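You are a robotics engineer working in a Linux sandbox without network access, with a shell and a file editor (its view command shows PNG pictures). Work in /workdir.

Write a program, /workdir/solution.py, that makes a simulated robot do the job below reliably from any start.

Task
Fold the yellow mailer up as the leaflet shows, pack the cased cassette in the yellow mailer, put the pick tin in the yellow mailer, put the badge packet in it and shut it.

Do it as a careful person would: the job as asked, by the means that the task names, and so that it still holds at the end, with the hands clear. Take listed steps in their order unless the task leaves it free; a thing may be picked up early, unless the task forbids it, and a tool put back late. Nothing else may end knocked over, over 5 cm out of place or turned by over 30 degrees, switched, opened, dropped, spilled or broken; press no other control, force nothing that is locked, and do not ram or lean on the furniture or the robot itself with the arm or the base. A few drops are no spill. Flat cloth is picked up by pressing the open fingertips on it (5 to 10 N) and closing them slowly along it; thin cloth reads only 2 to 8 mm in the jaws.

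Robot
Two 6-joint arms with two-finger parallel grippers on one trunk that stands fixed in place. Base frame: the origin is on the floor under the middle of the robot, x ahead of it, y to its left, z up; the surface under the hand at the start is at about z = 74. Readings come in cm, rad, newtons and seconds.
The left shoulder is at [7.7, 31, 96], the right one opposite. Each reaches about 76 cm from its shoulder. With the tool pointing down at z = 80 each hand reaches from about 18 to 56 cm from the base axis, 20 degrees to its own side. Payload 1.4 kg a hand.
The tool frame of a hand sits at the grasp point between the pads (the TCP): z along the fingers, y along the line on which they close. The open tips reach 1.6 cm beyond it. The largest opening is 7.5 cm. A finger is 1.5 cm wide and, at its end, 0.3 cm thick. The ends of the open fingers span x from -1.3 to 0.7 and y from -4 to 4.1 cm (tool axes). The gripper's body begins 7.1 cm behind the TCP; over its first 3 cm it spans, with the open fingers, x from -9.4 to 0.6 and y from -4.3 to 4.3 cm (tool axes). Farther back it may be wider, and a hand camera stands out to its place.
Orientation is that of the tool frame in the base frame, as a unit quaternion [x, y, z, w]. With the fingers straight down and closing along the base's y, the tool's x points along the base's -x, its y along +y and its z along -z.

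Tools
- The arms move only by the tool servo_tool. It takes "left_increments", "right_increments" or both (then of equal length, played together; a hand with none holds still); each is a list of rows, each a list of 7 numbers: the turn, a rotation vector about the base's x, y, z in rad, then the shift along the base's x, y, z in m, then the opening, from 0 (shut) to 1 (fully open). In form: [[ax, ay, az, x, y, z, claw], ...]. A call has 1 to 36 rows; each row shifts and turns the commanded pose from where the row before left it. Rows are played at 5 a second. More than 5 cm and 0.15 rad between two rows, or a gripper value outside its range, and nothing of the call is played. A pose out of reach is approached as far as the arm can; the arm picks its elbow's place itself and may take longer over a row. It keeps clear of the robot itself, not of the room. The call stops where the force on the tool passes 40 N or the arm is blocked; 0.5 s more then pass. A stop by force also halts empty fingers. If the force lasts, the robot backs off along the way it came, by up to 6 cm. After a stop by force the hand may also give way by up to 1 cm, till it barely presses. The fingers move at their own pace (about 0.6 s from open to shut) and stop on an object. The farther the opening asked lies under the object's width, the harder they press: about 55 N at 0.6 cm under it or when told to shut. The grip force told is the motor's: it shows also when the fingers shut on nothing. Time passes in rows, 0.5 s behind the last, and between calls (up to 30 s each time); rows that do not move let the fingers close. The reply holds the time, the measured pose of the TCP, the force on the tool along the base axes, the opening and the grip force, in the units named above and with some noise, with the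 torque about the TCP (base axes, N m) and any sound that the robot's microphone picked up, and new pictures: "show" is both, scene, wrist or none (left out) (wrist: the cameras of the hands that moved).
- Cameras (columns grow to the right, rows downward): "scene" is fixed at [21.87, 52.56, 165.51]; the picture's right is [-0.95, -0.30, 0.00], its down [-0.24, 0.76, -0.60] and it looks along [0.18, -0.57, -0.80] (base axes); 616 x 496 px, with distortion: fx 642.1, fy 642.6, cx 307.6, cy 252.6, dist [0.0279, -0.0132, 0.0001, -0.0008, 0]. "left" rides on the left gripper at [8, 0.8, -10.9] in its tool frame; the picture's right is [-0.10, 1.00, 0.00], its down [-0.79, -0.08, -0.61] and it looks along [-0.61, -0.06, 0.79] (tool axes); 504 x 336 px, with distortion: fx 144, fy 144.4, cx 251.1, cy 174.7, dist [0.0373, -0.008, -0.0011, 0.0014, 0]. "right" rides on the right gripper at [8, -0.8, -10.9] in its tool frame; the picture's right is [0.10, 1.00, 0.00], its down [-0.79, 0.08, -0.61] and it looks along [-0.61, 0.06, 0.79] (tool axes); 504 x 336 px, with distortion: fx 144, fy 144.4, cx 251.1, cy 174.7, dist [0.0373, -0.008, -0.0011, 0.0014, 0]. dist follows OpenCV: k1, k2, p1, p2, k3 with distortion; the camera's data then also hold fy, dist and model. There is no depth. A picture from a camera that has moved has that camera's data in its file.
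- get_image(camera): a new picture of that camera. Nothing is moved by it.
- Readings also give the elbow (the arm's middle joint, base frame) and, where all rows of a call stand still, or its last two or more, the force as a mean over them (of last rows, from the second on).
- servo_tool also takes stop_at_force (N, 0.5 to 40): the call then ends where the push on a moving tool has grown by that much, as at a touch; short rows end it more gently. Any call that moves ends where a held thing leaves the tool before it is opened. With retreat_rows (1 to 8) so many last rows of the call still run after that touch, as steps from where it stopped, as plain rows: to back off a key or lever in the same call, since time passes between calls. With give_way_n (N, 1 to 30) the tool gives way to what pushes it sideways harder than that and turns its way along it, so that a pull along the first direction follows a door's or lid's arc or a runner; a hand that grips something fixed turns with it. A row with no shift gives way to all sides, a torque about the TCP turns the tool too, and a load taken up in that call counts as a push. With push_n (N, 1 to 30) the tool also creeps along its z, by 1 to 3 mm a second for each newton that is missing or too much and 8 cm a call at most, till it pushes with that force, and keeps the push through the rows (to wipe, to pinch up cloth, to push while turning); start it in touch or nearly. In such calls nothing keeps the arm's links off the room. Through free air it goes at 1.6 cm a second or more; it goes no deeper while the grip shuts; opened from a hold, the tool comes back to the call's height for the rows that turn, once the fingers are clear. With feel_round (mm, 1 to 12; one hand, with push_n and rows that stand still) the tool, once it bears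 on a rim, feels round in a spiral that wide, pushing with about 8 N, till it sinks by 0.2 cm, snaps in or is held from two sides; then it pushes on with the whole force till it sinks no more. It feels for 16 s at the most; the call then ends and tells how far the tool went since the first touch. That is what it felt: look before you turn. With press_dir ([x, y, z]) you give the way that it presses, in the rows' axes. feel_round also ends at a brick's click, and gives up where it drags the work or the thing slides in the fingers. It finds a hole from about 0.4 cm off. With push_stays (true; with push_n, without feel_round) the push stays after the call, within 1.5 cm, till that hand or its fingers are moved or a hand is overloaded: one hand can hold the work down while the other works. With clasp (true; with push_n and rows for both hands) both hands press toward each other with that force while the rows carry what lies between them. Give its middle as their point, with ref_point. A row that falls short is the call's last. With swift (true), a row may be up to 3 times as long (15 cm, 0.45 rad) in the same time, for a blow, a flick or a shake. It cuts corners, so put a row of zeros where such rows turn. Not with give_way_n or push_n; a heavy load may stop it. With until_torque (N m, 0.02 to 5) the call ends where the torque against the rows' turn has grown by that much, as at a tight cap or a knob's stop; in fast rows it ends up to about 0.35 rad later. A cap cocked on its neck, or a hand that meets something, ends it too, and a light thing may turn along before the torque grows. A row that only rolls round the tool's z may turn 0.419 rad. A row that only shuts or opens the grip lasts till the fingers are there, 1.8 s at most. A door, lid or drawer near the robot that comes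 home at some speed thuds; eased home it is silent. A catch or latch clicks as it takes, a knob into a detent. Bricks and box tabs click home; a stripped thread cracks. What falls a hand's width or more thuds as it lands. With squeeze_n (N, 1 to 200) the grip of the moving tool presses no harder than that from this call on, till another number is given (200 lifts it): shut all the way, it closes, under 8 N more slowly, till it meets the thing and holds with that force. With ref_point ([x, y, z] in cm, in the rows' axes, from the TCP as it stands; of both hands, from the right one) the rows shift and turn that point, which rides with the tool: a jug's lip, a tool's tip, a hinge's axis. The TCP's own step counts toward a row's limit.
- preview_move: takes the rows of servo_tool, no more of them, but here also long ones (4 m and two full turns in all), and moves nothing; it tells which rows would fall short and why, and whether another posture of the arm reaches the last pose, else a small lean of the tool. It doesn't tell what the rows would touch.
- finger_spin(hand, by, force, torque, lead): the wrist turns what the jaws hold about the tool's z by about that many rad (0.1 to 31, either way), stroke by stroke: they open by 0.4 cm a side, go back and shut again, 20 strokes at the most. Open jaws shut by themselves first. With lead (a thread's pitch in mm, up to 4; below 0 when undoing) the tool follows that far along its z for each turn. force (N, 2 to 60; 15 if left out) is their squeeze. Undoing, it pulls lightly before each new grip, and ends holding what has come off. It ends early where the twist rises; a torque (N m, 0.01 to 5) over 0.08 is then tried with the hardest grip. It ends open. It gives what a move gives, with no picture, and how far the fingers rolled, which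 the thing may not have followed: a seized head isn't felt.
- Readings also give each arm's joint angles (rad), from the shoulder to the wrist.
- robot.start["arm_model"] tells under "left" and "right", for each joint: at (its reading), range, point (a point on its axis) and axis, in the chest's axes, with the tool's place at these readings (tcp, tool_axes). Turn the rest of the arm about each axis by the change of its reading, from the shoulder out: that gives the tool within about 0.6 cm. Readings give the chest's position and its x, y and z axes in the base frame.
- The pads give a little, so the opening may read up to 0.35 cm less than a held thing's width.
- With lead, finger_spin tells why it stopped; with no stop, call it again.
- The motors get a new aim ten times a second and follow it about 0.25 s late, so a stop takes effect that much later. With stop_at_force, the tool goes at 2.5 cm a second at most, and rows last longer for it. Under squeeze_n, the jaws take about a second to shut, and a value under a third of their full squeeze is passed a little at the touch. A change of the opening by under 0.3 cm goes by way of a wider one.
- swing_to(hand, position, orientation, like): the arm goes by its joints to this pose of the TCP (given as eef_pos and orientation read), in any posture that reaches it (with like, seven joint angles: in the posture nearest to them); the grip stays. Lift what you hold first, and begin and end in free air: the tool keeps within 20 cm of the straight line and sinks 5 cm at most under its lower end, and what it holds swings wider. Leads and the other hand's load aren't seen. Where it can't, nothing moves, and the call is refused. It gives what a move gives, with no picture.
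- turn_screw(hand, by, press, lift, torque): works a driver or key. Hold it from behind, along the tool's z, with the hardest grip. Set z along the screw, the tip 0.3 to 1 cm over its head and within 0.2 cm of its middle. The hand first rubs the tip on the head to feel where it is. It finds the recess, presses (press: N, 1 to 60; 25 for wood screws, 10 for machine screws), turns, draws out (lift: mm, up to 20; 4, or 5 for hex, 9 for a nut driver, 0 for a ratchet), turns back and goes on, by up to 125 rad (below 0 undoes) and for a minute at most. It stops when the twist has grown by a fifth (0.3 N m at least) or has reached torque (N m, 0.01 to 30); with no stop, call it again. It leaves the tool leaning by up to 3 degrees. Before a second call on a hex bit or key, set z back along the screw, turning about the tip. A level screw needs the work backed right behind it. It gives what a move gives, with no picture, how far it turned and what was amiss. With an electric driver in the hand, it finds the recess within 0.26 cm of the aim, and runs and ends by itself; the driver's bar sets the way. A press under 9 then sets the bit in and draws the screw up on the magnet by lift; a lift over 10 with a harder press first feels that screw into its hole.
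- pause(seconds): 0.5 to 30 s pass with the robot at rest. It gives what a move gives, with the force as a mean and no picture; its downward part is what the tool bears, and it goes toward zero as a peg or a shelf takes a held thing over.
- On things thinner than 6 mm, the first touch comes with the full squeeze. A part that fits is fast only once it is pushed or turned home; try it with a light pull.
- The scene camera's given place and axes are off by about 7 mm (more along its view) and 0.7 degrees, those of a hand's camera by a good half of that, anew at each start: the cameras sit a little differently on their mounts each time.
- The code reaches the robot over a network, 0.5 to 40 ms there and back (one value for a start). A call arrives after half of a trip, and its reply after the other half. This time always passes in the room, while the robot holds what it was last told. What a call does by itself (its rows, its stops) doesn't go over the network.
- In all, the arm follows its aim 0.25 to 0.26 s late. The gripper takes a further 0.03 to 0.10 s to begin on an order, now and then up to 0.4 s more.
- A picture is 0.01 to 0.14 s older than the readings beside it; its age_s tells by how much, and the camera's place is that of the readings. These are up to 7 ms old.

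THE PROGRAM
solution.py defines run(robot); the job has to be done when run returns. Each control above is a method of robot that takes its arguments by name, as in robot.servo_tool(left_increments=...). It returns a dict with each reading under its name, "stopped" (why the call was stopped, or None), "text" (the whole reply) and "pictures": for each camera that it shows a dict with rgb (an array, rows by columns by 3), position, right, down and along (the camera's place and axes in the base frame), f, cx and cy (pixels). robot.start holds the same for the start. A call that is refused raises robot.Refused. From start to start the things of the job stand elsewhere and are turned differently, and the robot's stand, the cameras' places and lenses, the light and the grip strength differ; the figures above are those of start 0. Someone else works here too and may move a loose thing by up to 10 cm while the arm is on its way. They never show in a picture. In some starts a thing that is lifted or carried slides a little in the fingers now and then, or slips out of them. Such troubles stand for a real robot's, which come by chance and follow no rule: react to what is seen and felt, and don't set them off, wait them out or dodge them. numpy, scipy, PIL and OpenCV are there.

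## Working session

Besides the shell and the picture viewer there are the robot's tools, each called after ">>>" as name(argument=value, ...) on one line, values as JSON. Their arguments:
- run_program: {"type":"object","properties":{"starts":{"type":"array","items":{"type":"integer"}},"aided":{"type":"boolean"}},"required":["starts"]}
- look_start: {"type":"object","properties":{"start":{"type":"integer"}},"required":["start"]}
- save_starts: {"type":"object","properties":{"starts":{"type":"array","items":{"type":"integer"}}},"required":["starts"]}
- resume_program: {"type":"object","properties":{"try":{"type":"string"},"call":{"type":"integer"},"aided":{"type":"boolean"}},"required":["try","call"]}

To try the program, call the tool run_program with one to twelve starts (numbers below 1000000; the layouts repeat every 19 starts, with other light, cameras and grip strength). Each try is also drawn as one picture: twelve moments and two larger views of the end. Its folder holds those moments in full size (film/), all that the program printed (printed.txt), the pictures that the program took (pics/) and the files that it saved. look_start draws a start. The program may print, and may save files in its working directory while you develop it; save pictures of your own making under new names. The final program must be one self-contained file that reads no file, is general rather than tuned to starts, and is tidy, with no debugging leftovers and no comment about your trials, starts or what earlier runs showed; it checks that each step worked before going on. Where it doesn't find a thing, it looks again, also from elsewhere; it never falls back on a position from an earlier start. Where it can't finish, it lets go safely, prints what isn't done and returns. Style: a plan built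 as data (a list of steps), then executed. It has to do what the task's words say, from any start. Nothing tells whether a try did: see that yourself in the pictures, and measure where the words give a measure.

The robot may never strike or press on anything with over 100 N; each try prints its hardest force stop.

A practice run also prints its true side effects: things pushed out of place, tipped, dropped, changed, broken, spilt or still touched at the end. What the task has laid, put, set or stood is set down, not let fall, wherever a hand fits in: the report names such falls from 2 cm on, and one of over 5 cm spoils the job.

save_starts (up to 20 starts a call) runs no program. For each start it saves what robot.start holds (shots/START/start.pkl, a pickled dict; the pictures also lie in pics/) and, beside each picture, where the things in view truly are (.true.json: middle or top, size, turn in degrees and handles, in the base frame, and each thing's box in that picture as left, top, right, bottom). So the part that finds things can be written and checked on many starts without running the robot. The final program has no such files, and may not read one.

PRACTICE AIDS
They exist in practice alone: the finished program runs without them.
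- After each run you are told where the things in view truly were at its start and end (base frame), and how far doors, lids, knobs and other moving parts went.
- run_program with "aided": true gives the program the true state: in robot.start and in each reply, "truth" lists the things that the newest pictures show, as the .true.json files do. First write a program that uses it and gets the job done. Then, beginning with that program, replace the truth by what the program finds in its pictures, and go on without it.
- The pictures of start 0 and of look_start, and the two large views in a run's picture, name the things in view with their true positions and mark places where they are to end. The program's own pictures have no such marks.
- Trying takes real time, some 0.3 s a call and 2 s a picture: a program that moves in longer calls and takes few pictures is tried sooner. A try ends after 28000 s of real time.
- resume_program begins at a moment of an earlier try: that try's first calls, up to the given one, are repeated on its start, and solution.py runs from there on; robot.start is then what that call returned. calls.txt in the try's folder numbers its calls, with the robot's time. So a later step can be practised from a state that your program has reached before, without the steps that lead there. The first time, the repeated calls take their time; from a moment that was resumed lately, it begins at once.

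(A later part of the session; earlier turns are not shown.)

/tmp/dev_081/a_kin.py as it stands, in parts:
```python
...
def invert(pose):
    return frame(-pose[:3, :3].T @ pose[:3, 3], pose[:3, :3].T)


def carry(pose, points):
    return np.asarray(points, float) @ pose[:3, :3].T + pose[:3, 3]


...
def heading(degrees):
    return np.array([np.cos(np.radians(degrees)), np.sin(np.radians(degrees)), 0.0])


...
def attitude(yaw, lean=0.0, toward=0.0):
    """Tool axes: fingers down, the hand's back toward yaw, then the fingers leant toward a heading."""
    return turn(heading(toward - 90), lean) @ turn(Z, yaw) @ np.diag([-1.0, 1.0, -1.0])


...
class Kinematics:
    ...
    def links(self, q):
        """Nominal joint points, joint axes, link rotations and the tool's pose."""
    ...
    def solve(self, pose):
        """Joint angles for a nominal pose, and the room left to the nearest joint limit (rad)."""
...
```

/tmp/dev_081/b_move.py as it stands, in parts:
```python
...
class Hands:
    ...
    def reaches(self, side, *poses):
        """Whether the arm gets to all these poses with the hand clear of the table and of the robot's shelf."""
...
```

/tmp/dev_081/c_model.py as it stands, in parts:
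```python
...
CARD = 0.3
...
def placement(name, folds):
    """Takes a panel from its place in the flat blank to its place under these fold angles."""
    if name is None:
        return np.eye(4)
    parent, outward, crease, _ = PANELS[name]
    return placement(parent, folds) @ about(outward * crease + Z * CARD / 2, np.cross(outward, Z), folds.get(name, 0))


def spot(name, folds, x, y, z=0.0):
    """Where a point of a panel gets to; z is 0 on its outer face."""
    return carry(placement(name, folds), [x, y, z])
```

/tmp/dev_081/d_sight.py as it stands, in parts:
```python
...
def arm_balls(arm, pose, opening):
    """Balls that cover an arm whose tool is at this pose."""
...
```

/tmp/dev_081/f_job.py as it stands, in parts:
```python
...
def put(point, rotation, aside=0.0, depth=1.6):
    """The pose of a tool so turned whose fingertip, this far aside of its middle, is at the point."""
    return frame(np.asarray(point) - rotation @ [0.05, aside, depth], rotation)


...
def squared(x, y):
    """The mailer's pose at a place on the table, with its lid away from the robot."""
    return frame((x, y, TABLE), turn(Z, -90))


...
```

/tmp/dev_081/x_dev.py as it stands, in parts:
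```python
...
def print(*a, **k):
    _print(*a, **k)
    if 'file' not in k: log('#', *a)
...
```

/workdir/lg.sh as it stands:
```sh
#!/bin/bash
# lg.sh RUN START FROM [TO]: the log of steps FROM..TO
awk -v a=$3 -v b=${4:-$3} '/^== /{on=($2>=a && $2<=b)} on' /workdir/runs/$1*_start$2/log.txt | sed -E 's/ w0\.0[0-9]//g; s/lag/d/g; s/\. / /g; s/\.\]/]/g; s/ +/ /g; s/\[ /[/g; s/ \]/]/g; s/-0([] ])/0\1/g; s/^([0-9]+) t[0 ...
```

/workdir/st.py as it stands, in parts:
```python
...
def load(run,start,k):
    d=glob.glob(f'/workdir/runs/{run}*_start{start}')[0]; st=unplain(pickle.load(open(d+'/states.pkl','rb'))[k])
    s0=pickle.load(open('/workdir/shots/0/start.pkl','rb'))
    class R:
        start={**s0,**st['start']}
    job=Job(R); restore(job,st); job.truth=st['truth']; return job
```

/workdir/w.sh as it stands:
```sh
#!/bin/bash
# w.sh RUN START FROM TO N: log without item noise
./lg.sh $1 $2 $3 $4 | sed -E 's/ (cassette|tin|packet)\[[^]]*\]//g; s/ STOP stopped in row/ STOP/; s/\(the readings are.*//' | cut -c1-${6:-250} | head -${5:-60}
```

```bash
cd /workdir && ls runs/081_start93/pics | sed -n '320,345p' | tr '\n' ' '; cat mont.py; ./w.sh 077 87 22 22 24 230; ./w.sh 081 80 22 22 100 200 | grep -v preview | tail -42
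```

```text
480_scene.png 481_right.json 481_right.png 482_left.json 482_left.png 483_scene.json 483_scene.png 484_right.json 484_right.png 485_left.json 485_left.png 487_scene.json 487_scene.png 488_right.json 488_right.png 489_left.json 489_left.png 493_scene.json 493_scene.png 494_right.json 494_right.png 495_left.json 495_left.png 500_scene.json 500_scene.png 501_right.json import sys,cv2,numpy as np
# usage: mont.py out cols scale files...
out,cols,sc=sys.argv[1],int(sys.argv[2]),float(sys.argv[3]); ims=[]
for f in sys.argv[4:]:
    crop=None
    if ':' in f: f,c=f.split(':'); crop=list(map(int,c.split(',')))
    i=cv2.imread(f)
    if crop: i=i[crop[1]:crop[3],crop[0]:crop[2]]
    i=cv2.resize(i,None,fx=sc,fy=sc,interpolation=cv2.INTER_CUBIC if sc>1 else cv2.INTER_AREA)
    cv2.putText(i,f.split('/')[-1][:-4],(3,14),0,.5,(255,0,0),1); ims.append(i)
h=max(i.shape[0] for i in ims);w=max(i.shape[1] for i in ims)
ims=[np.pad(i,((0,h-i.shape[0]),(0,w-i.shape[1]),(0,0))) for i in ims]
while len(ims)%cols: ims.append(np.zeros_like(ims[0]))
cv2.imwrite(out,np.vstack([np.hstack(ims[k:k+cols]) for k in range(0,len(ims),cols)]))
== 22 fold the lid's wings in call 532 t 713
 LOOK51 pics..192 ok 0.85/940 0.5s M[40.8 -1.5 73.7 -91] err[0.8 0.1 0] 
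536 1904 R[16 6.9 17.8] d[0.1 -0.1 0.1] F[0 -1 0] w5.00 L[-16.3 6.7 18] d[0.1 0.2 -0.1] F[0 -2 0] w4.97
 LOOK52 pics..195 ok 0.85/748 0.4s M[40.6 -1.5 73.8 -91] err[0.6 0.1 0] 
540 1906 R[12.7 7.8 14.7] d[0 -0.2 -0.3] F[1 -7 0] w5.00 L[-12.7 7.3 14.5] d[0.1 0.3 -0.1] F[-1 -3 1] w4.97
541 1907 R[12.6 7.2 14.6] d[0 -0.2 -0.1] F[0 -3 1] w0.20 L[-12.7 6.8 14.6] d[0.1 0.1 -0.1] F[-1 -2 -1] w0.20 | rlw=8 llw=7
542 1910 R[7.5 3.1 15.3] d[0.4 0.1 -0.4] F[5 -3 2] w0.26 L[-8.5 3.7 15.1] d[0.5 -0.5 -0.2] F[-4 1 -1] w0.20 | rlw=85 llw=96 M[40.1 -0.5 74.2 -94 0]
 LOOK53 pics..198 ok 0.74/747 1.1s M[40.8 -0.4 74 -95] err[0.7 0.1 -1] lid=-3(-2) rlw=85(85) llw=97(96)
546 1914 R[8.3 3.2 15.4] d[-0.1 -0.1 -0.7] F[7 -6 1] w0.26 L[-7.7 3 15.1] d[0.5 -1 -0.4] F[1 8 2] w0.21 !right hand out of reach, row 1 (row 1: the arm would meet the other arm; short by 0.3 cm a
# Trouble (fold the lid's wings in): the arms fell short with the right hand.
547 2035>2024 R[8.8 3.4 15.3] d[-0.5 -0.2 0] F[2 -2 1] w3.06 | rlw=72 tuck=42
548 2035>2024 L[-7.9 2.8 15.1] d[0.2 0 -0.2] F[-2 -2 -1] w3.01 | llw=82
549 2027>1038 R[24.7 -4.3 16.1] d[-0.5 -0.5 0.7] F[-1 -3 -2] w4.35 g2 L[-17.6 -8.1 17.1] d[-0.1 -0.3 -0.1] F[1 0 0] w3.97 | rlw=45 llw=53
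550 259>2133 R[24.2 -4.8 16.5] d[0 0.1 0.3] F[0 1 0] w4.03
551 259>2133 L[-17.7 -8.4 17] d[0 0 0.1] F[1 3 1] w3.97
 LOOK54 pics..201 ok 0.82/952 2.8s M[41.1 -0.2 73.7 -93.3] err[0.7 0.2 -0.3] lid=-1(-2) tuck=43(41) rlw=46(45) llw=52(53)
# Not yet done: fold the lid's wings in.
 LOOK55 pics..204 ok 0.83/950 0.4s M[41.1 -0.2 73.7 -93.3] err[0.7 0.2 -0.3] 
558 1904 R[14.2 2 18.4] d[-0.3 0.2 0] F[1 -1 0] w4.92 L[-13.1 1.2 18.4] d[-0.1 0.3 0.2] F[1 -1 1] w4.98
 LOOK56 pics..207 ok 0.81/850 0.4s M[41 -0.3 73.8 -93.9] err[0.6 0.1 -0.9] 
562 1906 R[11.5 4.2 14.9] d[-0.2 0.2 -0.1] F[2 -3 0] w4.92 L[-11 3.8 14.8] d[0.1 0.3 0.1] F[-1 -2 2] w4.98
563 1907 R[11.5 4.3 14.9] d[-0.3 0.1 -0.1] F[1 -1 0] w0.20 L[-10.9 3.9 14.9] d[0 0.1 -0.1] F[0 -1 2] w0.22
564 1910 R[7.9 3.1 15.1] d[0 0.1 -0.1] F[3 -2 -1] w0.22 L[-8 3 15.1] d[0.1 0.1 -0.1] F[-2 0 0] w0.22 | rlw=93 llw=90 M[40.6 -0.5 74.2 -92 0]
 LOOK57 pics..210 ok 0.77/800 1.2s M[41.3 -0.3 73.9 -92.5] err[0.7 0.2 -0.5] lid=-2(-1) rlw=93(93) llw=90(90)
 LOOK51 pics..196 ok 0.78/935 0.4s M[47.7 -3 73.9 -39.3] err[-1.3 0.6 0.7] rlw=56(97)
 LOOK52 pics..199 ok 0.77/936 0.5s M[47.7 -3 73.9 -39.3] err[-1.3 0.6 0.7] rlw=56(97)
542 1866>1735 L[-7.4 2.5 7.5] d[-1.4 0 -3.9] F[1 -4 13] w3.18 | llw=91 M[52.7 -4.8 74.1 -44 0]
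543 1866>1736 L[-8 2.6 5] d[-0.9 -0.1 -1.5] F[0 0 3] | llw=51
# Trouble (fold the lid's wings in): the left fingers read 0.0 cm.
544 2129>2117 R[2.5 -25.4 16.3] d[0 0 0] F[1 0 0] w4.96
545 2129>2117 L[-8.1 2.6 5] d[0.1 0 0] F[-2 -1 1] w2.99
546 2129>2120 L[-8.2 0 7.4] d[0.1 -0.2 0.4] F[0 0 0] w3.00
547 2121>1050 R[2.6 -25.5 16.3] d[-0.1 0.1 0.1] F[0 1 0] w3.98 L[-23.9 7.2 16.9] d[-0.1 -0.1 0.1] F[2 0 0] w3.97
548 267>2227 R[2.6 -25.4 16.4] d[-0.1 0 0] F[1 1 3] w3.98
549 267>2227 L[-23.9 7.2 16.9] d[-0.1 -0.1 0.1] F[0 1 0] w3.97
 LOOK53 pics..202 ok 0.76/794 3.3s M[51.9 -4.2 73.9 -42.3] err[-1.2 0.8 0.7] lid=2(4) tuck=42(40) rlw=56(97) llw=51(51)
# Not yet done: fold the lid's wings in.
 LOOK54 pics..205 ok 0.76/796 0.5s M[51.9 -4.2 73.9 -42.3] err[-1.2 0.8 0.7] rlw=56(97)
 LOOK55 pics..208 ok 0.76/798 0.4s M[51.9 -4.2 73.9 -42.3] err[-1.2 0.8 0.7] rlw=56(97)
559 1866>1735 L[-8.7 2.3 4] d[-0.2 0.3 -0.5] F[5 -2 1] w3.22 | llw=34 M[53.4 -5 74.1 -45 0]
560 1866>1736 L[-8.7 2.3 4] d[-0.2 0.2 -0.5] F[0 -1 1] w0.85 g49 | llw=41
561 1876>1870 L[-12.7 3.3 4.5] d[-1.3 0.2 -1] F[3 -1 4] w0.89 g50 M[44.3 -2.9 74.9 -91 4]
562 1877>1831 L[-7.8 3.4 4.5] d[-1.1 -0.8 -1] F[1 1 1] w3.16 M[44.2 -2.8 74.1 -91 0]
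563 1877>1832 L[-9.7 0.7 10.5] d[-0.1 -0.1 0.1] F[2 2 -2] w3.16 | rlw=55
564 1833>1050 L[-19.1 -7.5 16.8] d[0.1 0 0.2] F[0 1 0] w4.03
 LOOK56 pics..211 ok 0.84/1076 0.5s M[43.1 -1.9 73.7 -89.9] err[-1 0.7 0.1] llw=49(41)
568 1971 R[13.3 0.2 18.9] d[-0.2 0.1 0] F[1 -2 0] w4.95 L[-13.6 1.1 16.4] d[0.1 0.1 0.1] F[-1 -1 0] w5.04
 LOOK57 pics..214 ok 0.80/898 0.4s M[43 -2 73.9 -89.9] err[-1.1 0.6 0.1] 
572 1973 R[11.2 2.8 15.3] d[-0.1 0.2 0] F[1 -2 0] w4.95 L[-11.3 3.5 12.8] d[0.1 0.2 0.1] F[-2 -3 1] w5.04
573 1974 R[11.1 3 15.3] d[-0.1 0.1 0] F[1 -1 0] w0.24 L[-11.1 3.7 13] d[0 0 -0.1] F[-1 -1 -1] w0.20 | llw=50 M[44.2 -2.2 74.2 -91 0]
574 1977 R[9.1 1 14.1] d[-1.3 -0.9 -0.3] F[3 6 1] w0.24 L[-6.8 0.6 12] d[-0.9 0.6 -0.5] F[-2 -5 3] w0.29 | rlw=103 lid=16 llw=84 M[44.3 -4.6 74.2 -86 0]
 LOOK58 pics..217 ok 0.71/711 1.5s M[43 -3.8 74 -85.9] err[-1.3 0.8 0.1] lid=15(16) rlw=103(103) llw=85(84)
579 1984 R[8 0.3 14] d[-1.2 -1 -0.4] F[3 6 -1] w0.24 | rlw=95
581 1984 L[-7.8 0.9 12] d[-0.9 0.7 -0.6] F[-6 -7 4] w0.49 | llw=88 tuck=36 M[44.1 -5.1 74.1 -85 0]
 LOOK59 pics..220 ok 0.68/709 1.5s M[43 -4.2 73.9 -84.6] err[-1.1 0.9 0.4] lid=13(15) rlw=95(97) llw=90(88)
585 1988 R[6.8 -1.9 11.7] d[-0.5 -0.5 -0.7] F[0 2 2] w0.20 L[-8.4 0.7 10.2] d[-0.6 0.1 -0.5] F[0 -1 3] w0.22 | rlw=90 lid=33 llw=104 M[44.1 -3.5 74.1 -89 0]
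586 1991>1950 R[13.9 -6.2 13] d[0 0.1 0.2] F[-2 1 -4] w2.50 | rlw=86 tuck=30
587 1951>1050 R[18.8 -11.1 17] d[0 0 0] F[0 0 0] w3.96
588 1992 R[2.7 0.5 23] d[-0.2 -0.1 -0.2] F[5 -10 -5]
589 1993 R[2.3 -0.3 19.5] d[0.1 -0.8 -0.5] F[-3 10 4]
590 1994>1950 L[-15.6 -2.8 12.1] d[-0.1 0 0] F[-2 -2 0] w2.52 | lid=29 llw=84 tuck=41 M[43.9 -3.9 74.1 -92 0]
591 1951>1050 L[-22.9 -7.2 16.9] d[-0.1 0 0] F[-3 -3 -3] w3.99
592 1995 R[2 -6.1 11.3] d[0.4 -0.3 -0.8] F[-1 0 3] | rlw=89 lid=72 llw=89 tuck=54
593 1996 R[2.4 -6.6 19.1] d[0.1 0.1 0.4] F[3 -5 -4] | lid=47 tuck=45
594 1997>1050 R[18.9 -11 17] d[-0.1 -0.2 -0.1] F[-1 3 1] w3.97 L[-23 -7.1 16.9] d[0 0 -0.1] F[-1 -1 0] w3.99
 LOOK60 pics..223 ok 0.82/937 2.0s M[43 -3.5 73.7 -90.6] err[-1 0.6 0.4] lid=47(47) tuck=43(45) rlw=88(88) llw=88(88)
```

```bash
cd /workdir && P=runs/081_start93/pics; ls $P | grep png | sed -n '164,176p' | tr '\n' ' '; python3 mont.py v.png 2 1.6 $P/468_scene.png:130,120,480,400 $P/469_right.png:80,60,430,336 $P/470_left.png:80,60,430,336 $P/482_left.png:80,60,430,336 2>&1 | tail -1
```

```text
484_right.png 485_left.png 487_scene.png 488_right.png 489_left.png 493_scene.png 494_right.png 495_left.png 500_scene.png 501_right.png 502_left.png 507_scene.png 508_right.png TypeError: 'NoneType' object is not subscriptable
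```

```bash
cd /workdir && P=runs/081_start93/pics; ls $P | grep png | sed -n '140,166p' | tr '\n' ' '; grep -n get_image runs/081_start93/calls.txt | sed -n '163,172p'; head -c 600 runs/081_start93/calls.txt
```

```text
420_right.png 421_left.png 429_scene.png 430_right.png 431_left.png 434_scene.png 435_left.png 437_left.png 445_scene.png 446_right.png 447_left.png 455_scene.png 456_right.png 457_left.png 460_scene.png 461_right.png 462_left.png 466_scene.png 467_right.png 468_left.png 480_scene.png 481_right.png 482_left.png 483_scene.png 484_right.png 485_left.png 487_scene.png 462:462 615.3 s get_image
463:463 615.4 s get_image
464:464 615.5 s get_image
468:468 622.6 s get_image
469:469 622.7 s get_image
470:470 622.8 s get_image
475:475 626.9 s get_image
476:476 627.0 s get_image
477:477 627.1 s get_image
482:482 631.7 s get_image
1 0.1 s get_image
2 0.3 s get_image
3 0.4 s get_image
4 3.2 s servo_tool
5 3.2 s get_image
6 3.4 s get_image
7 3.5 s get_image
8 6.1 s servo_tool
9 6.2 s get_image
10 6.3 s get_image
11 6.4 s get_image
12 10.0 s servo_tool
13 10.1 s get_image
14 10.2 s get_image
15 10.3 s get_image
16 13.5 s servo_tool
17 13.5 s get_image
18 13.6 s get_image
19 13.7 s get_image
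20 15.7 s servo_tool
21 15.7 s get_image
22 15.8 s get_image
23 15.9 s get_image
24 40.6 s servo_tool
25 40.6 s get_image
26 41.5 s servo_tool
27 42.6 s servo_tool
28 43.8 s servo_tool
29 44.9 s servo_tool
30 47.2 s servo_tool
31 48.4 s
```

```bash
cd /workdir && P=runs/081_start93/pics; python3 mont.py v.png 2 1.6 $P/487_scene.png:130,120,480,400 $P/488_right.png:80,60,430,336 $P/489_left.png:80,60,430,336 $P/502_left.png:80,60,430,336 2>&1 | tail -1
```

```text
(no output)
```

View /workdir/v.png

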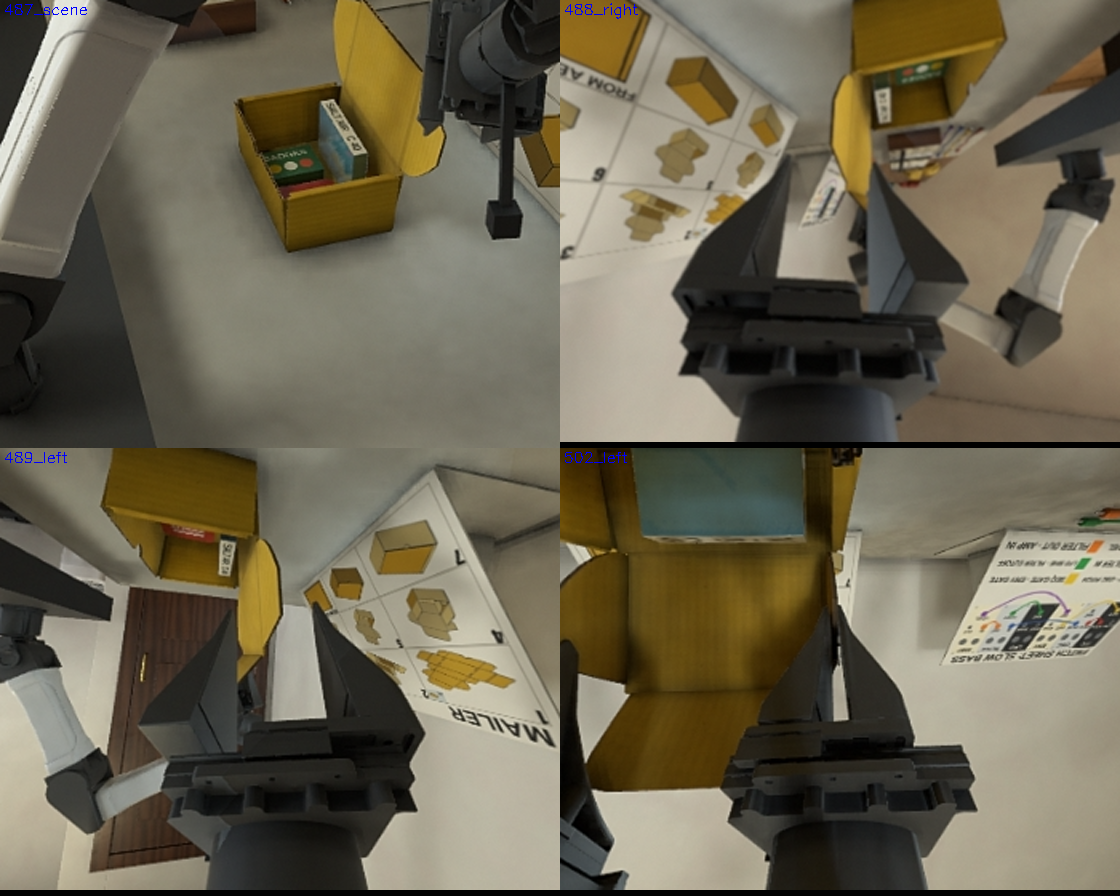

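```bash
cd /workdir && P=runs/081_start93/pics; python3 mont.py v.png 2 1.3 $P/493_scene.png:130,60,600,400 $P/494_right.png $P/495_left.png $P/500_scene.png:130,60,600,400 2>&1 | tail -1
```

```text
(no output)
```

View /workdir/v.png

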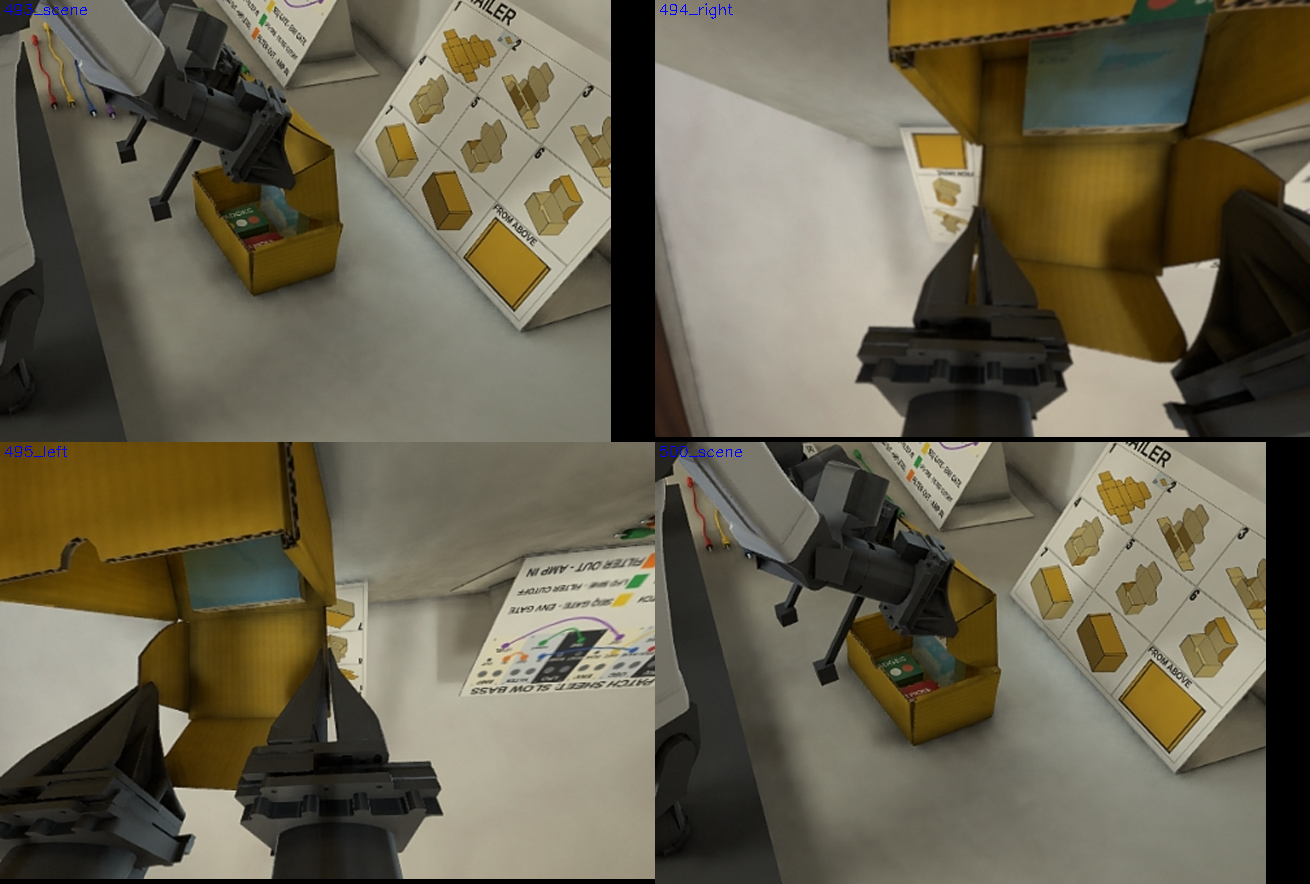

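```bash
cd /workdir && for s in 76 92 78 85 80; do ./w.sh 081 $s 22 22 9 230 | sed -n '2p;6,9p'; echo; done; grep -c STOP runs/081_start*/log.txt; grep STOP runs/081_start93/log.txt runs/081_start85/log.txt | cut -c1-60
```

```text
 LOOK46 pics..179 ok 0.84/1005 0.4s M[41 -1.2 73.7 -90.9] err[0.2 -0.4 -0.9] 
499 1974 R[13.2 6.6 15.3] d[0 0.1 -0.3] F[0 -2 -1] w0.22 L[-12.4 6.6 12.9] d[-0.2 0 -0.2] F[0 -3 0] w0.19 | rlw=8 llw=8
500 1977 R[9.5 1.5 14.5] d[-1.6 -1.4 -0.7] F[1 10 -2] w0.20 L[-6.2 0.5 12.4] d[-1.4 0.7 -0.9] F[-4 -8 6] w0.36 | rlw=107 lid=14 llw=78 M[40.6 -4.1 74.2 -84 0]
 LOOK48 pics..185 ok 0.71/754 1.4s M[40.6 -4.2 74 -84.1] err[0 -0.1 -0.1] lid=14(14) rlw=107(107) llw=79(78)
 preview every row is in reach

 LOOK50 pics..185 ok 0.79/884 0.5s M[40.7 -1.3 73.6 -91] err[-0.3 -0.2 0] 
517 1974 R[13.5 7 15.1] d[-0.3 -0.1 -0.1] F[0 -2 0] w0.20 L[-12.6 6.7 13] d[0 0 -0.3] F[-1 -2 0] w0.20 | llw=9 rlw=8
518 1977 R[9.1 1.4 14.3] d[-1.3 -1.1 -0.6] F[4 7 0] w0.20 L[-6.6 0.6 12.1] d[-1.1 0.7 -0.6] F[-2 -5 5] w0.23 | llw=82 lid=16 rlw=104 M[41.2 -3.6 74.2 -84 0]
 LOOK52 pics..191 ok 0.76/664 1.3s M[40.8 -3.7 74 -83.7] err[-0.4 -0.1 0.3] lid=16(16) rlw=105(104) llw=82(82)
 preview every row is in reach

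 LOOK48 pics..209 ok 0.87/1012 0.6s M[40.7 -1.3 73.7 -90.3] err[0.2 -0.5 -0.3] 
604 1974 R[13.3 7 15.2] d[-0.1 -0.1 -0.2] F[-2 -2 1] w0.16 L[-12.6 6.9 13] d[0 -0.2 -0.4] F[-1 -1 2] w0.22 | rlw=8 llw=8
605 1977 R[9.2 1.6 14.3] d[-1.4 -1.4 -0.6] F[4 8 -1] w0.20 L[-6.3 0.6 12.3] d[-1.4 0.6 -0.7] F[-5 -8 6] w0.33 | rlw=107 llw=78 lid=16 M[40.9 -4 74.2 -82 0]
 LOOK50 pics..215 ok 0.73/760 1.2s M[40.9 -4.1 74.1 -82.6] err[0 -0.1 -0.6] lid=15(16) rlw=108(107) llw=80(78)
 preview every row is in reach

 LOOK43 pics..166 ok 0.86/973 0.5s M[40.6 -1.5 73.8 -90.7] err[-0.4 0 0.3] rwt=90(82) riw=90(97)
458 1974 R[13.3 6.8 15.1] d[-0.1 0 -0.1] F[0 0 1] w0.21 L[-12.7 6.7 12.8] d[0.1 0 -0.1] F[0 -3 0] w0.20 | rlw=8 llw=8
459 1977 R[9.1 1.2 14.3] d[-1.3 -1 -0.5] F[3 7 -1] w0.21 L[-6.6 0.4 12] d[-1.1 0.8 -0.5] F[-4 -6 5] w0.31 | rlw=106 lid=16 llw=80 tuck=42 M[41 -4.3 74.2 -84 1]
 LOOK45 pics..172 ok 0.80/762 1.3s M[40.5 -4.2 74.1 -84.1] err[-0.5 0.1 -0.1] lid=16(16) rwt=90(82) riw=90(97) rlw=106(106) llw=81(80)
 preview every row is in reach

 LOOK45 pics..178 ok 0.84/1028 0.4s M[40.8 -1.2 73.7 -90.6] err[-1 0.6 0.4] 
508 1974 R[13.3 6.7 14.9] d[-0.1 0 0] F[-1 -2 0] w0.22 L[-12.5 6.6 12.6] d[-0.1 0 0] F[1 -3 0] w0.23 | rlw=7 llw=9
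509 1977 R[9 1.2 14.1] d[-1.2 -1.1 -0.3] F[4 7 0] w0.22 L[-6.7 0.7 11.9] d[-1 0.5 -0.4] F[-3 -6 4] w0.34 | rlw=104 lid=16 llw=83 M[41.8 -4.1 74.1 -86 0]
 LOOK47 pics..184 ok 0.74/681 1.2s M[40.5 -3.2 74 -86.4] err[-1.3 0.9 -0.4] lid=15(16) rlw=103(104) llw=85(83)
 preview every row is in reach

runs/081_start105/log.txt:2
runs/081_start76/log.txt:2
runs/081_start78/log.txt:3
runs/081_start80/log.txt:1
runs/081_start85/log.txt:3
runs/081_start92/log.txt:4
runs/081_start93/log.txt:4
runs/081_start96/log.txt:1
runs/081_start93/log.txt:273 t386 roll_wall:1845>seat_side_w
runs/081_start93/log.txt:274 t387 reset:267>swing_to:2227 R[
runs/081_start93/log.txt:311 t436 roll_wall:1845>seat_side_w
runs/081_start93/log.txt:321 t449 roll_wall:1845>seat_side_w
runs/081_start85/log.txt:271 t383 roll_wall:1845>seat_side_w
runs/081_start85/log.txt:310 t434 roll_wall:1845>seat_side_w
runs/081_start85/log.txt:311 t435 reset:267>swing_to:2227 R[
```

```bash
cd /workdir && grep -n STOP runs/081_start80/log.txt | cut -c1-80; grep -n "^== 22" runs/081_start80/log.txt; for s in 76 92 78 105; do ./w.sh 081 $s 12 12 70 250 | grep -B4 -A2 STOP | head -8; echo; done; ./w.sh 081 96 10 12 70 200 | grep -B4 -A2 STOP
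```

```text
269:329 t474 roll_wall:1845>seat_side_wa:1812 L[-8.8 1.7 1.6] lag[-0.1 -1.4 -2.5
412:== 22 fold the lid's wings in call 499 t 674
 LOOK22 pics..96 ok 0.78/673 1.0s M[36.4 -7 74.2 -89.7] err[0 -0.6 0.3] fw=121(123)
242 1666>1016 R[4.5 3.4 1.9] d[0.1 -0.3 -0.4] F[1 0 2] w1.50
243 1666>1017 R[4.4 3.4 -0.6] d[0.2 -0.3 -2.7] F[2 -6 15] w1.50 M[36.4 -6.2 74.1 -90 0]
244 1668 L[-5.9 0.3 3.1] d[0 1.7 -1.4] F[-1 -2 8] w3.86 g2 | bw=30 rfe=-16 fw=142 lfe=-16
245 1670 L[-5.7 -0.8 3.5] d[-0.2 3.1 -3.4] F[1 2 1] w3.80 | rfe=-7 fw=128 lfe=-7 STOP 3 (right hand): the force on the tool passed its li
246 267>2227 R[4.4 3.2 -0.3] d[0 0.1 0] F[0 0 -1] w1.50
247 267>2227 L[-5.8 -1.1 3.7] d[0 0.3 -0.2] F[3 6 -1] w3.80 | fw=122

239 1661 L[-5.6 -6.1 4.5] d[-0.5 -1 -1.1] F[0 -5 3] w0.26 | fw=121 lfe=0 M[38.2 -6.4 74.3 -90 1]
 LOOK23 pics..95 ok 0.80/572 0.8s M[37.7 -6.8 74 -89.8] err[-0.5 -0.4 0.2] fw=117(121)
243 1666>1016 R[4.9 3.2 1.9] d[-0.3 -0.2 -0.4] F[2 -4 2] w1.53
244 1666>1017 R[4.7 3.3 -0.1] d[-0.1 -0.2 -3.2] F[3 -5 16] w1.53
245 1668 L[-6 -1.5 4] d[0.1 3.4 -2.1] F[-2 -3 3] w3.55 | fw=106 bw=31 M[39.6 -6.4 74.2 -93 0] STOP 9 (right hand): the force on the tool passed its li
246 267>2227 R[4.8 3.1 0.2] d[-0.1 0.1 0] F[-1 0 1] w1.53 | fw=81 M[42.5 -7 74.2 -99 0]
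247 267>2227 L[-6.2 -1.3 3.5] d[0 0.1 -0.1] F[2 3 -2] w3.81

286 1666>1017 R[4.6 3.4 0.1] d[-0.1 -0.3 -3.4] F[3 -6 18] w1.48
287 1668 L[-6 -0.6 3] d[0.1 2.6 -1.4] F[-3 1 7] w3.88 g3 | rfe=-5 fw=138 bw=31 lfe=-5
288 1670 L[-6 -0.4 2.7] d[0.1 2.8 -2.5] F[-5 -3 14] w3.85 g3 | rfe=-14 fw=142 lfe=-14
289 1671>279 | rfe=-21 lfe=-21
290 1673 L[-5.8 -1.4 3.3] d[-3.4 -4.7 6.6] F[1 5 0] w3.80 | rfe=-8 fw=126 lfe=-8 M[39 -6.1 74.1 -91 0] STOP 1 (right hand): the force on the tool passed its li
291 267>2227 R[4.7 3.3 0.5] d[0 0 0] F[-1 0 0] w1.48
292 267>2227 L[-5.8 -1.8 3.4] d[0 0.5 -0.2] F[0 -1 0] w3.83 | fw=113

241 1661 L[-6 -8.3 4.6] d[-0.6 -0.9 -1.1] F[1 -2 4] w0.28 | fw=122 M[37.3 3.4 74.4 -90 1]
 LOOK20 pics..90 ok 0.81/512 0.8s M[36.5 3.3 74 -90.1] err[-0.8 -0.1 -0.1] fw=119(122)
245 1666>1016 R[4.7 3 1.8] d[-0.1 0.1 -0.3] F[0 -1 2] w1.53
246 1666>1017 R[4.4 3.1 -0.1] d[0.2 0 -3.2] F[3 -3 14] w1.54
247 1668 L[-5.9 -1.6 3.8] d[0 3.5 -2] F[-1 -2 2] w3.56 | bw=32 STOP 8 (right hand): the force on the tool passed its li
248 267>2227 R[4.5 3 0.3] d[-0.1 0.1 0.1] F[2 -1 0] w1.53 | fw=88 M[41.1 3.2 74.2 -97 0]
249 267>2227 L[-5.9 -1.2 3.6] d[0.1 0.1 0] F[0 2 0] w3.78 | fw=83
--

# Not yet done: bend the back wall further.
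188 1585>1552 R[8.9 9.4 11.9] d[0.2 -0.2 -0.3] F[-6 9 3] w3.00
 LOOK17 pics..77 ok 0.59/514 0.7s M[36 2 73.7 -90.4] err[-0.3 -0.4 -0.4] fw=37(20) rfe=7(0) lfe=-5(1)
192 1585>1554 R[9.1 9.4 5.1] d[0 -0.3 -0.4] F[-1 0 0] w3.00
193 1585>1555 R[8.8 9.3 5] d[0.2 -0.2 -0.3] F[0 0 0] w0.20 STOP 1 (left hand): the force on the tool passed its lim
194 267>2227 R[8.8 9.3 5] d[0 0 0] F[0 1 0] w0.20
195 267>2227 L[-16.5 -1.7 0.3] d[0 0 0] F[0 0 1] w7.47
```

```bash
cd /workdir && diff /tmp/dev_077/h_fold.py dev/h_fold.py | head -120; ./w.sh 081 93 12 12 30 200
```

```text
52c52
<     job.hold_down("left", -16.5, -2, lean=25, opening=JAWS)
---
>     job.hold_down("left", -16.5, -2, lean=25, opening=JAWS, depth=1.7)
55c55
< def take_back_ear(job):
---
> def take_back_ear(job, least_lean=0):
61c61
<     lean = job.easiest("right", range(0, 40, 5), lambda lean: [at(lean), raised(at(lean), 7)])
---
>     lean = job.easiest("right", np.arange(least_lean, 40, 5), lambda lean: [at(lean), raised(at(lean), 7)])
74c74
<     return take_back_ear(job)
---
>     return take_back_ear(job, least_lean)
153c153
<         point = spot("front wall", {"front wall": angle}, -5, -5.9 - along, inward) - sink * Z
---
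>         point = spot("front wall", {"front wall": angle}, -6, -5.9 - along, inward) - sink * Z
176c176
<     job.hold_down("right", 4.6, 3, lean=10, opening=1.5, depth=3.6)
---
>     job.hold_down("right", 4.6, 3, lean=10, opening=1.5, depth=3.6, asides=[35])
204c204
<     job.hold_down(OTHER[side], -sign * 16.5, 0, opening=JAWS, depth=2.0)
---
>     job.hold_down(OTHER[side], -sign * 16.5, 0, lean=0, opening=JAWS, depth=2.0)
230c230
<     tool, _ = take_back_ear(job)
---
>     tool, _ = take_back_ear(job, np.clip(job.folds["back wall"] - 36, 0, 30))      # leaves room for the left hand
245c245
<     job.go(side, (leaning(x, 0.5, 12, lean), 3.2), (leaning(x, y, z, lean), 3.2), step=2)
---
>     job.go(side, (leaning(x, y - 2, 12, lean), 3.2), (leaning(x, y, z, lean), 3.2), step=2)
376c376
<     take_side_wall(job, "left", 2.5 if job.folds["lid"] < 8 else -1.5, 3.5)
---
>     take_side_wall(job, "left", *((2.5, 3.5) if job.folds["lid"] < 8 else (-2.2, 5)))
391,396d390
< def keep_box_at(job, place):
<     job.look(1.5)
<     if not box_is_at(job, place):
<         move_box(job, place)
< 
< 
410a405,407
> # Where the hands pinch the wings, in the flat blank: at different heights, so that they pass each other.
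> WING_PINCH = {"right": (13.3, 20.7), "left": (-12.7, 18.4)}
> 
453c450
<         return put(spot(name, {**start, "lid": lid, name: wing}, sign * 12.68, 20.2, CARD / 2), rotation)
---
>         return put(spot(name, {**start, "lid": lid, name: wing}, *WING_PINCH[side], CARD / 2), rotation)
457a455,458
>     def way_off(side, lid):
>         clear = backed(hand(side, 90, lid), 3.5)
>         return [hand(side, 90, lid), clear, frame((SIDES[side] * 7, 0, 2)) @ clear @ frame(rotation=turn(Y, 15))]
> 
459,461c460
<         tool = hand(side, 90, low)
<         job.go(side, (tool, 2.5), (backed(tool, 3.5), 2.5), step=1.5)
<         job.go(side, (frame((SIDES[side] * 7, 0, 2)) @ backed(tool, 3.5) @ frame(rotation=turn(Y, 15)), 2.5))
---
>         job.go(side, *[(pose, 2.5) for pose in way_off(side, low)], step=2)
467,469c466,468
<     def note_grips():
<         """Measures the wings, and where on them the hands have got hold."""
<         job.expect("lid", lid, lid - 10, lid + 14)
---
>     def measure_wings():
>         """Measures the wings, and notes where on them the hands have got hold."""
>         job.expect("lid", half, half - 14, half + 10)
471c470
<             job.expect(f"{side} lid wing", 90, 60, 112)
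---
>             job.expect(f"{side} lid wing", 91, 60, 112)
474,475c473,474
<             name = f"{side} lid wing"
<             grips[side] = invert(placement(name, job.folds)) @ job.aim(side)
---
>             grips[side] = invert(placement(f"{side} lid wing", job.folds)) @ job.aim(side)
>         return {side: job.folds[f"{side} lid wing"] for side in SIDES}
477c476,478
<     keep_box_at(job, SHUTTING_PLACE)
---
>     job.look(1.5)
>     if not box_is_at(job, SHUTTING_PLACE):
>         move_box(job, SHUTTING_PLACE)
479c480
<     lid = start["lid"]
---
>     lid, half = start["lid"], max(start["lid"], 102 - start["back wall"])
486,487c487,488
<     both(0, *[(wing, lid) for wing in (15, 30, 45, 60, 75, 86, 93)], step=1.5, rest=2)
<     note_grips()
---
>     both(0, *[(wing, lid) for wing in (15, 30, 45, 60, 72, 84)], (90, (lid + half) / 2), (95, half), step=1.5, rest=2)
>     wings = measure_wings()
489,494c490,499
<         if min(job.folds[f"{side} lid wing"] for side in SIDES) < 89:
<             both(0, (94, lid), step=1, rest=2)
<             note_grips()
<     low = min(job.easiest(side, np.arange(120, 109, -2) - start["back wall"],
<                           lambda angle: [backed(hand(side, 93, angle), back) for back in (0, 3.5)]) for side in SIDES)
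<     both(0, *[(93, angle) for angle in np.linspace(lid, low, 5)[1:]], step=0.7, rest=2)
---
>         if min(wings.values()) < 89:
>             for side in sorted(SIDES, key=wings.get, reverse=True):
>                 poses = [hand(side, wing, job.folds["lid"]) for wing in (95, 92, 90)]
>                 free = next((pose for pose in poses if job.hands.gets_to(side, job.mailer.pose @ pose)), job.aim(side))
>                 job.go(side, (free, 0), step=1, rest=2)
>             wings = measure_wings()
>     low = min(job.easiest(side, np.arange(120, 109, -2) - start["back wall"], lambda angle: way_off(side, angle))
>               for side in SIDES)
>     job.move({side: [(hand(side, min(95, wings[side] + 3), angle), 0) for angle in np.linspace(job.folds["lid"], low, 4)[1:]]
>               for side in SIDES}, step=0.7, rest=2)
513a519,540
> def fork_pose(y, z, lean, opening=JAWS, finger=1):
== 12 stand the front wall up call 194 t 253
195 1650 R[13.9 -0.1 14] d[0.1 0.1 0] F[-3 4 -1] w3.00 L[-12.3 -9.8 13] d[0.4 -0.2 0] F[2 3 0] w3.97
196 1651 L[-9.7 -11.8 5.9] d[0.2 -0.3 -0.4] F[0 0 2] w3.97
 LOOK18 pics..78 ok 0.78/762 0.8s M[40.3 -0.2 74 -88.8] err[-0.6 0.4 0.2] 
200 1655 L[-6.4 -10 2.8] d[0.4 0 -0.2] F[-2 0 3] w3.97
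201 1657 L[-5.8 -7.7 5.3] d[-0.2 -0.9 -1.1] F[0 -1 0] w0.23 | fw=54 M[42 -1.2 74.5 -89 2]
202 1661 L[-6 -6.7 4.7] d[-0.3 -1.1 -1.3] F[0 -4 6] w0.23 | bw=38 fw=122 M[37.1 -1 74.3 -90 1]
 LOOK19 pics..81 ok 0.85/660 0.8s M[36.5 -0.8 74 -89.8] err[-0.6 0.2 0.2] fw=121(122)
206 1666>1016 R[4.6 3.2 1.8] d[0 -0.2 -0.3] F[-1 0 1] w1.52
207 1666>1017 R[4.3 3.3 0] d[0.3 -0.2 -3.3] F[4 -5 17] w1.53
208 1668 L[-6.3 -0.1 3.2] d[0.5 2.1 -1.4] F[-2 3 8] w3.84 g3 | lfe=-7 bw=35 fw=139 rfe=-7
209 1670 L[-6.3 0 2.9] d[0.5 2.4 -2.5] F[-6 -3 17] w3.84 | lfe=-16 fw=142 rfe=-16
210 1671>279
211 1673 L[-9.4 -6.1 10.1] d[0.3 0.2 0] F[0 -1 -4] w3.84 | lfe=-6 fw=85 rfe=-6
212 1677>1050 L[-21.7 -2.1 17.6] d[0.2 -0.1 -0.1] F[-1 -4 -1] w3.93
 LOOK20 pics..84 ok 0.86/580 2.4s M[36.7 -0.3 73.9 -90] err[-0.6 0.5 0] fw=84(85) rfe=-5(-6) lfe=-5(-6)
```

```bash
cd /workdir && for d in runs/07[4-7]_start* runs/081_*; do echo -n "$d: "; awk '/^== /{on=($0 ~ /stand the front/)} on' $d/log.txt | grep -E "STOP|Not yet|Trouble|stand_front_[a-z]*:[0-9]+ L.*fw=1[34]" | cut -c1-170 | sed -E 's/^[0-9]+ t[0-9]+ //; s/ +/ /g' | grep -oE "STOP.{40}|Not yet|Trouble.{70}|fw=1[0-9]+" | tr '\n' ';' | cut -c1-200; echo; done; grep -E "^(245|2[0-9]{2}) " runs/081_start92/calls.txt | sed -n '44,48p'
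```

```text
runs/074_start26: fw=138;fw=144;

runs/074_start32: fw=138;fw=143;

runs/074_start39: 
runs/074_start41: fw=138;fw=143;fw=132;STOP stopped (right hand): the force on the ;

runs/075_start42: fw=139;fw=143;

runs/075_start44: fw=138;fw=143;

runs/075_start47: fw=138;fw=142;

runs/075_start49: fw=139;fw=144;

runs/075_start50: fw=139;fw=144;

runs/075_start52: 
runs/076_start61: STOP stopped in row 9 (right hand): the forc;Trouble (stand the front wall up): the arms stopped in row 9 (right hand): th;Not yet;fw=138;fw=143;

runs/076_start66: fw=139;fw=143;

runs/076_start68: fw=138;fw=143;

runs/076_start69: fw=139;fw=143;

runs/076_start71: fw=138;fw=143;

runs/076_start73: fw=138;fw=144;

runs/077_start76: fw=139;fw=145;

runs/077_start77: fw=139;fw=143;

runs/077_start78: fw=138;fw=142;

runs/077_start80: fw=125;STOP stopped in row 9 (right hand): the forc;Trouble (stand the front wall up): the arms stopped in row 9 (right hand): th;Not yet;fw=138;fw=143;

runs/077_start84: fw=139;fw=143;

runs/077_start87: STOP stopped in row 9 (right hand): the forc;Trouble (stand the front wall up): the arms stopped in row 9 (right hand): th;Not yet;fw=138;fw=142;fw=123;STOP stopped (right hand): the force on the ;Not

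runs/077_start90: fw=139;fw=143;

runs/077_start92: fw=138;fw=143;

runs/081_start105: STOP stopped in row 8 (right hand): the forc;Trouble (stand the front wall up): the arms stopped in row 8 (right hand): th;Not yet;fw=139;fw=128;STOP stopped in row 3 (right hand): the forc;Trouble (s

runs/081_start76: fw=138;fw=143;Not yet;fw=142;fw=128;STOP stopped in row 3 (right hand): the forc;Trouble (stand the front wall up): the arms stopped in row 3 (right hand): th;

runs/081_start78: fw=138;fw=142;fw=126;Trouble (stand the front wall up): the arms stopped in row 1 (right hand): th;

runs/081_start80: fw=138;fw=143;

runs/081_start85: fw=139;fw=143;

runs/081_start92: fw=106;STOP stopped in row 9 (right hand): the forc;Trouble (stand the front wall up): the arms stopped in row 9 (right hand): th;Not yet;fw=139;fw=143;

runs/081_start93: fw=139;fw=142;

runs/081_start96: Not yet;Not yet;Not yet;Not yet;

243 303.3 s servo_tool
244 305.3 s servo_tool
245 307.8 s servo_tool
246 309.0 s swing_to
247 309.8 s swing_to
```

```bash
cd /workdir && cat st.py && cat > t50.py <<'E'
exec(open('st.py').read())
job=load('081',92,12)
def lhand(angle, tilt, opening, along=5.5, inward=CARD / 2, slant=45, outer=False, sink=0.0,x=-6):
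    axes = np.c_[np.cross(Z, heading(90 - slant)), Z, heading(90 - slant)]
    rotation = placement("front wall", {"front wall": tilt})[:3, :3] @ axes
    point = spot("front wall", {"front wall": angle}, x, -5.9 - along, inward) - sink * Z
    return put(point, rotation, -opening / 2 * outer)
H=job.hands
for mid in (-7,-1,3):
  M=squared(36.5,mid)
  for name,R in [('a0',put((4.6,3,0),attitude(90,10,90))),('a35',put((4.6,3,0),attitude(90,10,125))),('l25a35',put((4.6,3,0),attitude(90,25,125))),('l25a70',put((4.6,3,0),attitude(90,25,160))),('l30a90',put((4.6,3,0),attitude(90,30,180)))]:
    L=M@lhand(166,96,3.8,6.4,0,38,True); R=M@R
    a=arm_balls(H.arm['left'],L,3.8); b=arm_balls(H.arm['right'],R,1.5)
    d=np.linalg.norm(a[:,None,:3]-b[:,:3],axis=2)-a[:,3:]-b[:,3]; i,j=np.unravel_index(d.argmin(),d.shape)
    print(mid,name,H.reaches('right',R),round(d.min(),1),'L',i,len(a),carry(invert(M),a[i,:3]).round(1),a[i,3],'R',j,carry(invert(M),b[j,:3]).round(1),b[j,3])
  for s,T in (('left',L),('right',M@put((4.6,3,0),attitude(90,10,125)))):
    arm=H.arm[s]; J,A=arm.links(arm.solve(T)[0])[:2]; print(s,carry(invert(M),J).round(0).tolist())
E
python3 t50.py
```

```text
# load the state of a run before a step: from st import *; job=load('076',68,5)
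import sys,pickle,glob,json,time
for f in sorted(glob.glob('/workdir/dev/[a-i]_*.py')): exec(open(f).read())
np.set_printoptions(precision=1,suppress=True,linewidth=200)
src=open('/workdir/dev/x_dev.py').read(); exec(src[src.index('def short'):src.index('class Spy')]); exec(src[src.index('def restore'):src.index('_track =')])
def load(run,start,k):
    d=glob.glob(f'/workdir/runs/{run}*_start{start}')[0]; st=unplain(pickle.load(open(d+'/states.pkl','rb'))[k])
    s0=pickle.load(open('/workdir/shots/0/start.pkl','rb'))
    class R:
        start={**s0,**st['start']}
    job=Job(R); restore(job,st); job.truth=st['truth']; return job
-7 a0 True -1.1 L 17 110 [-8.1 11.7 23.3] 4.5 R 17 [-0.7 13.2 20.9] 4.5
-7 a35 True 1.3 L 17 110 [-8.1 11.7 23.3] 4.5 R 17 [ 1.6 14.  20.9] 4.5
-7 l25a35 True 4.3 L 17 110 [-8.1 11.7 23.3] 4.5 R 17 [ 5.1  9.4 23. ] 4.5
-7 l25a70 True 6.7 L 109 110 [-5.6  6.4 11.4] 2.0 R 44 [ 5.4  5.9 11. ] 2.3
-7 l30a90 True 7.9 L 109 110 [-5.6  6.4 11.4] 2.0 R 44 [ 6.4  7.4 10.4] 2.3
left [[-37.0, -31.0, 18.0], [-36.0, -29.0, 22.0], [-26.0, -14.0, 42.0], [-15.0, 2.0, 26.0], [-12.0, 7.0, 20.0], [-12.0, 4.0, 16.0]]
right [[23.0, -31.0, 18.0], [22.0, -29.0, 22.0], [15.0, -14.0, 42.0], [7.0, 4.0, 26.0], [5.0, 8.0, 19.0], [6.0, 5.0, 15.0]]
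-1 a0 True -1.7 L 17 110 [-9.  12.6 22.4] 4.5 R 17 [-1.9 12.5 20.8] 4.5
-1 a35 True 0.6 L 17 110 [-9.  12.6 22.4] 4.5 R 17 [ 0.4 13.4 21. ] 4.5
-1 l25a35 True 4.4 L 17 110 [-9.  12.6 22.4] 4.5 R 17 [ 3.8  8.7 23.1] 4.5
-1 l25a70 True 6.7 L 109 110 [-5.6  6.4 11.4] 2.0 R 44 [ 5.4  5.9 11. ] 2.3
-1 l30a90 True 7.9 L 109 110 [-5.6  6.4 11.4] 2.0 R 44 [ 6.4  7.4 10.4] 2.3
left [[-31.0, -31.0, 18.0], [-30.0, -29.0, 22.0], [-23.0, -14.0, 43.0], [-15.0, 2.0, 26.0], [-12.0, 7.0, 20.0], [-12.0, 4.0, 16.0]]
right [[29.0, -31.0, 18.0], [28.0, -29.0, 22.0], [18.0, -13.0, 41.0], [7.0, 4.0, 26.0], [4.0, 8.0, 19.0], [6.0, 5.0, 15.0]]
3 a0 True -1.6 L 17 110 [-9.8 13.2 21.7] 4.5 R 17 [-2.5 12.1 20.7] 4.5
3 a35 True 0.6 L 17 110 [-9.8 13.2 21.7] 4.5 R 17 [-0.3 12.9 21. ] 4.5
3 l25a35 True 4.9 L 17 110 [-9.8 13.2 21.7] 4.5 R 17 [ 3.   8.2 23.1] 4.5
3 l25a70 True 6.7 L 109 110 [-5.6  6.4 11.4] 2.0 R 44 [ 5.4  5.9 11. ] 2.3
3 l30a90 True 7.9 L 109 110 [-5.6  6.4 11.4] 2.0 R 44 [ 6.4  7.4 10.4] 2.3
left [[-27.0, -31.0, 18.0], [-26.0, -29.0, 22.0], [-21.0, -14.0, 43.0], [-14.0, 3.0, 26.0], [-12.0, 8.0, 19.0], [-12.0, 4.0, 16.0]]
right [[33.0, -31.0, 18.0], [32.0, -29.0, 22.0], [20.0, -13.0, 40.0], [7.0, 4.0, 26.0], [4.0, 8.0, 19.0], [6.0, 5.0, 15.0]]
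```

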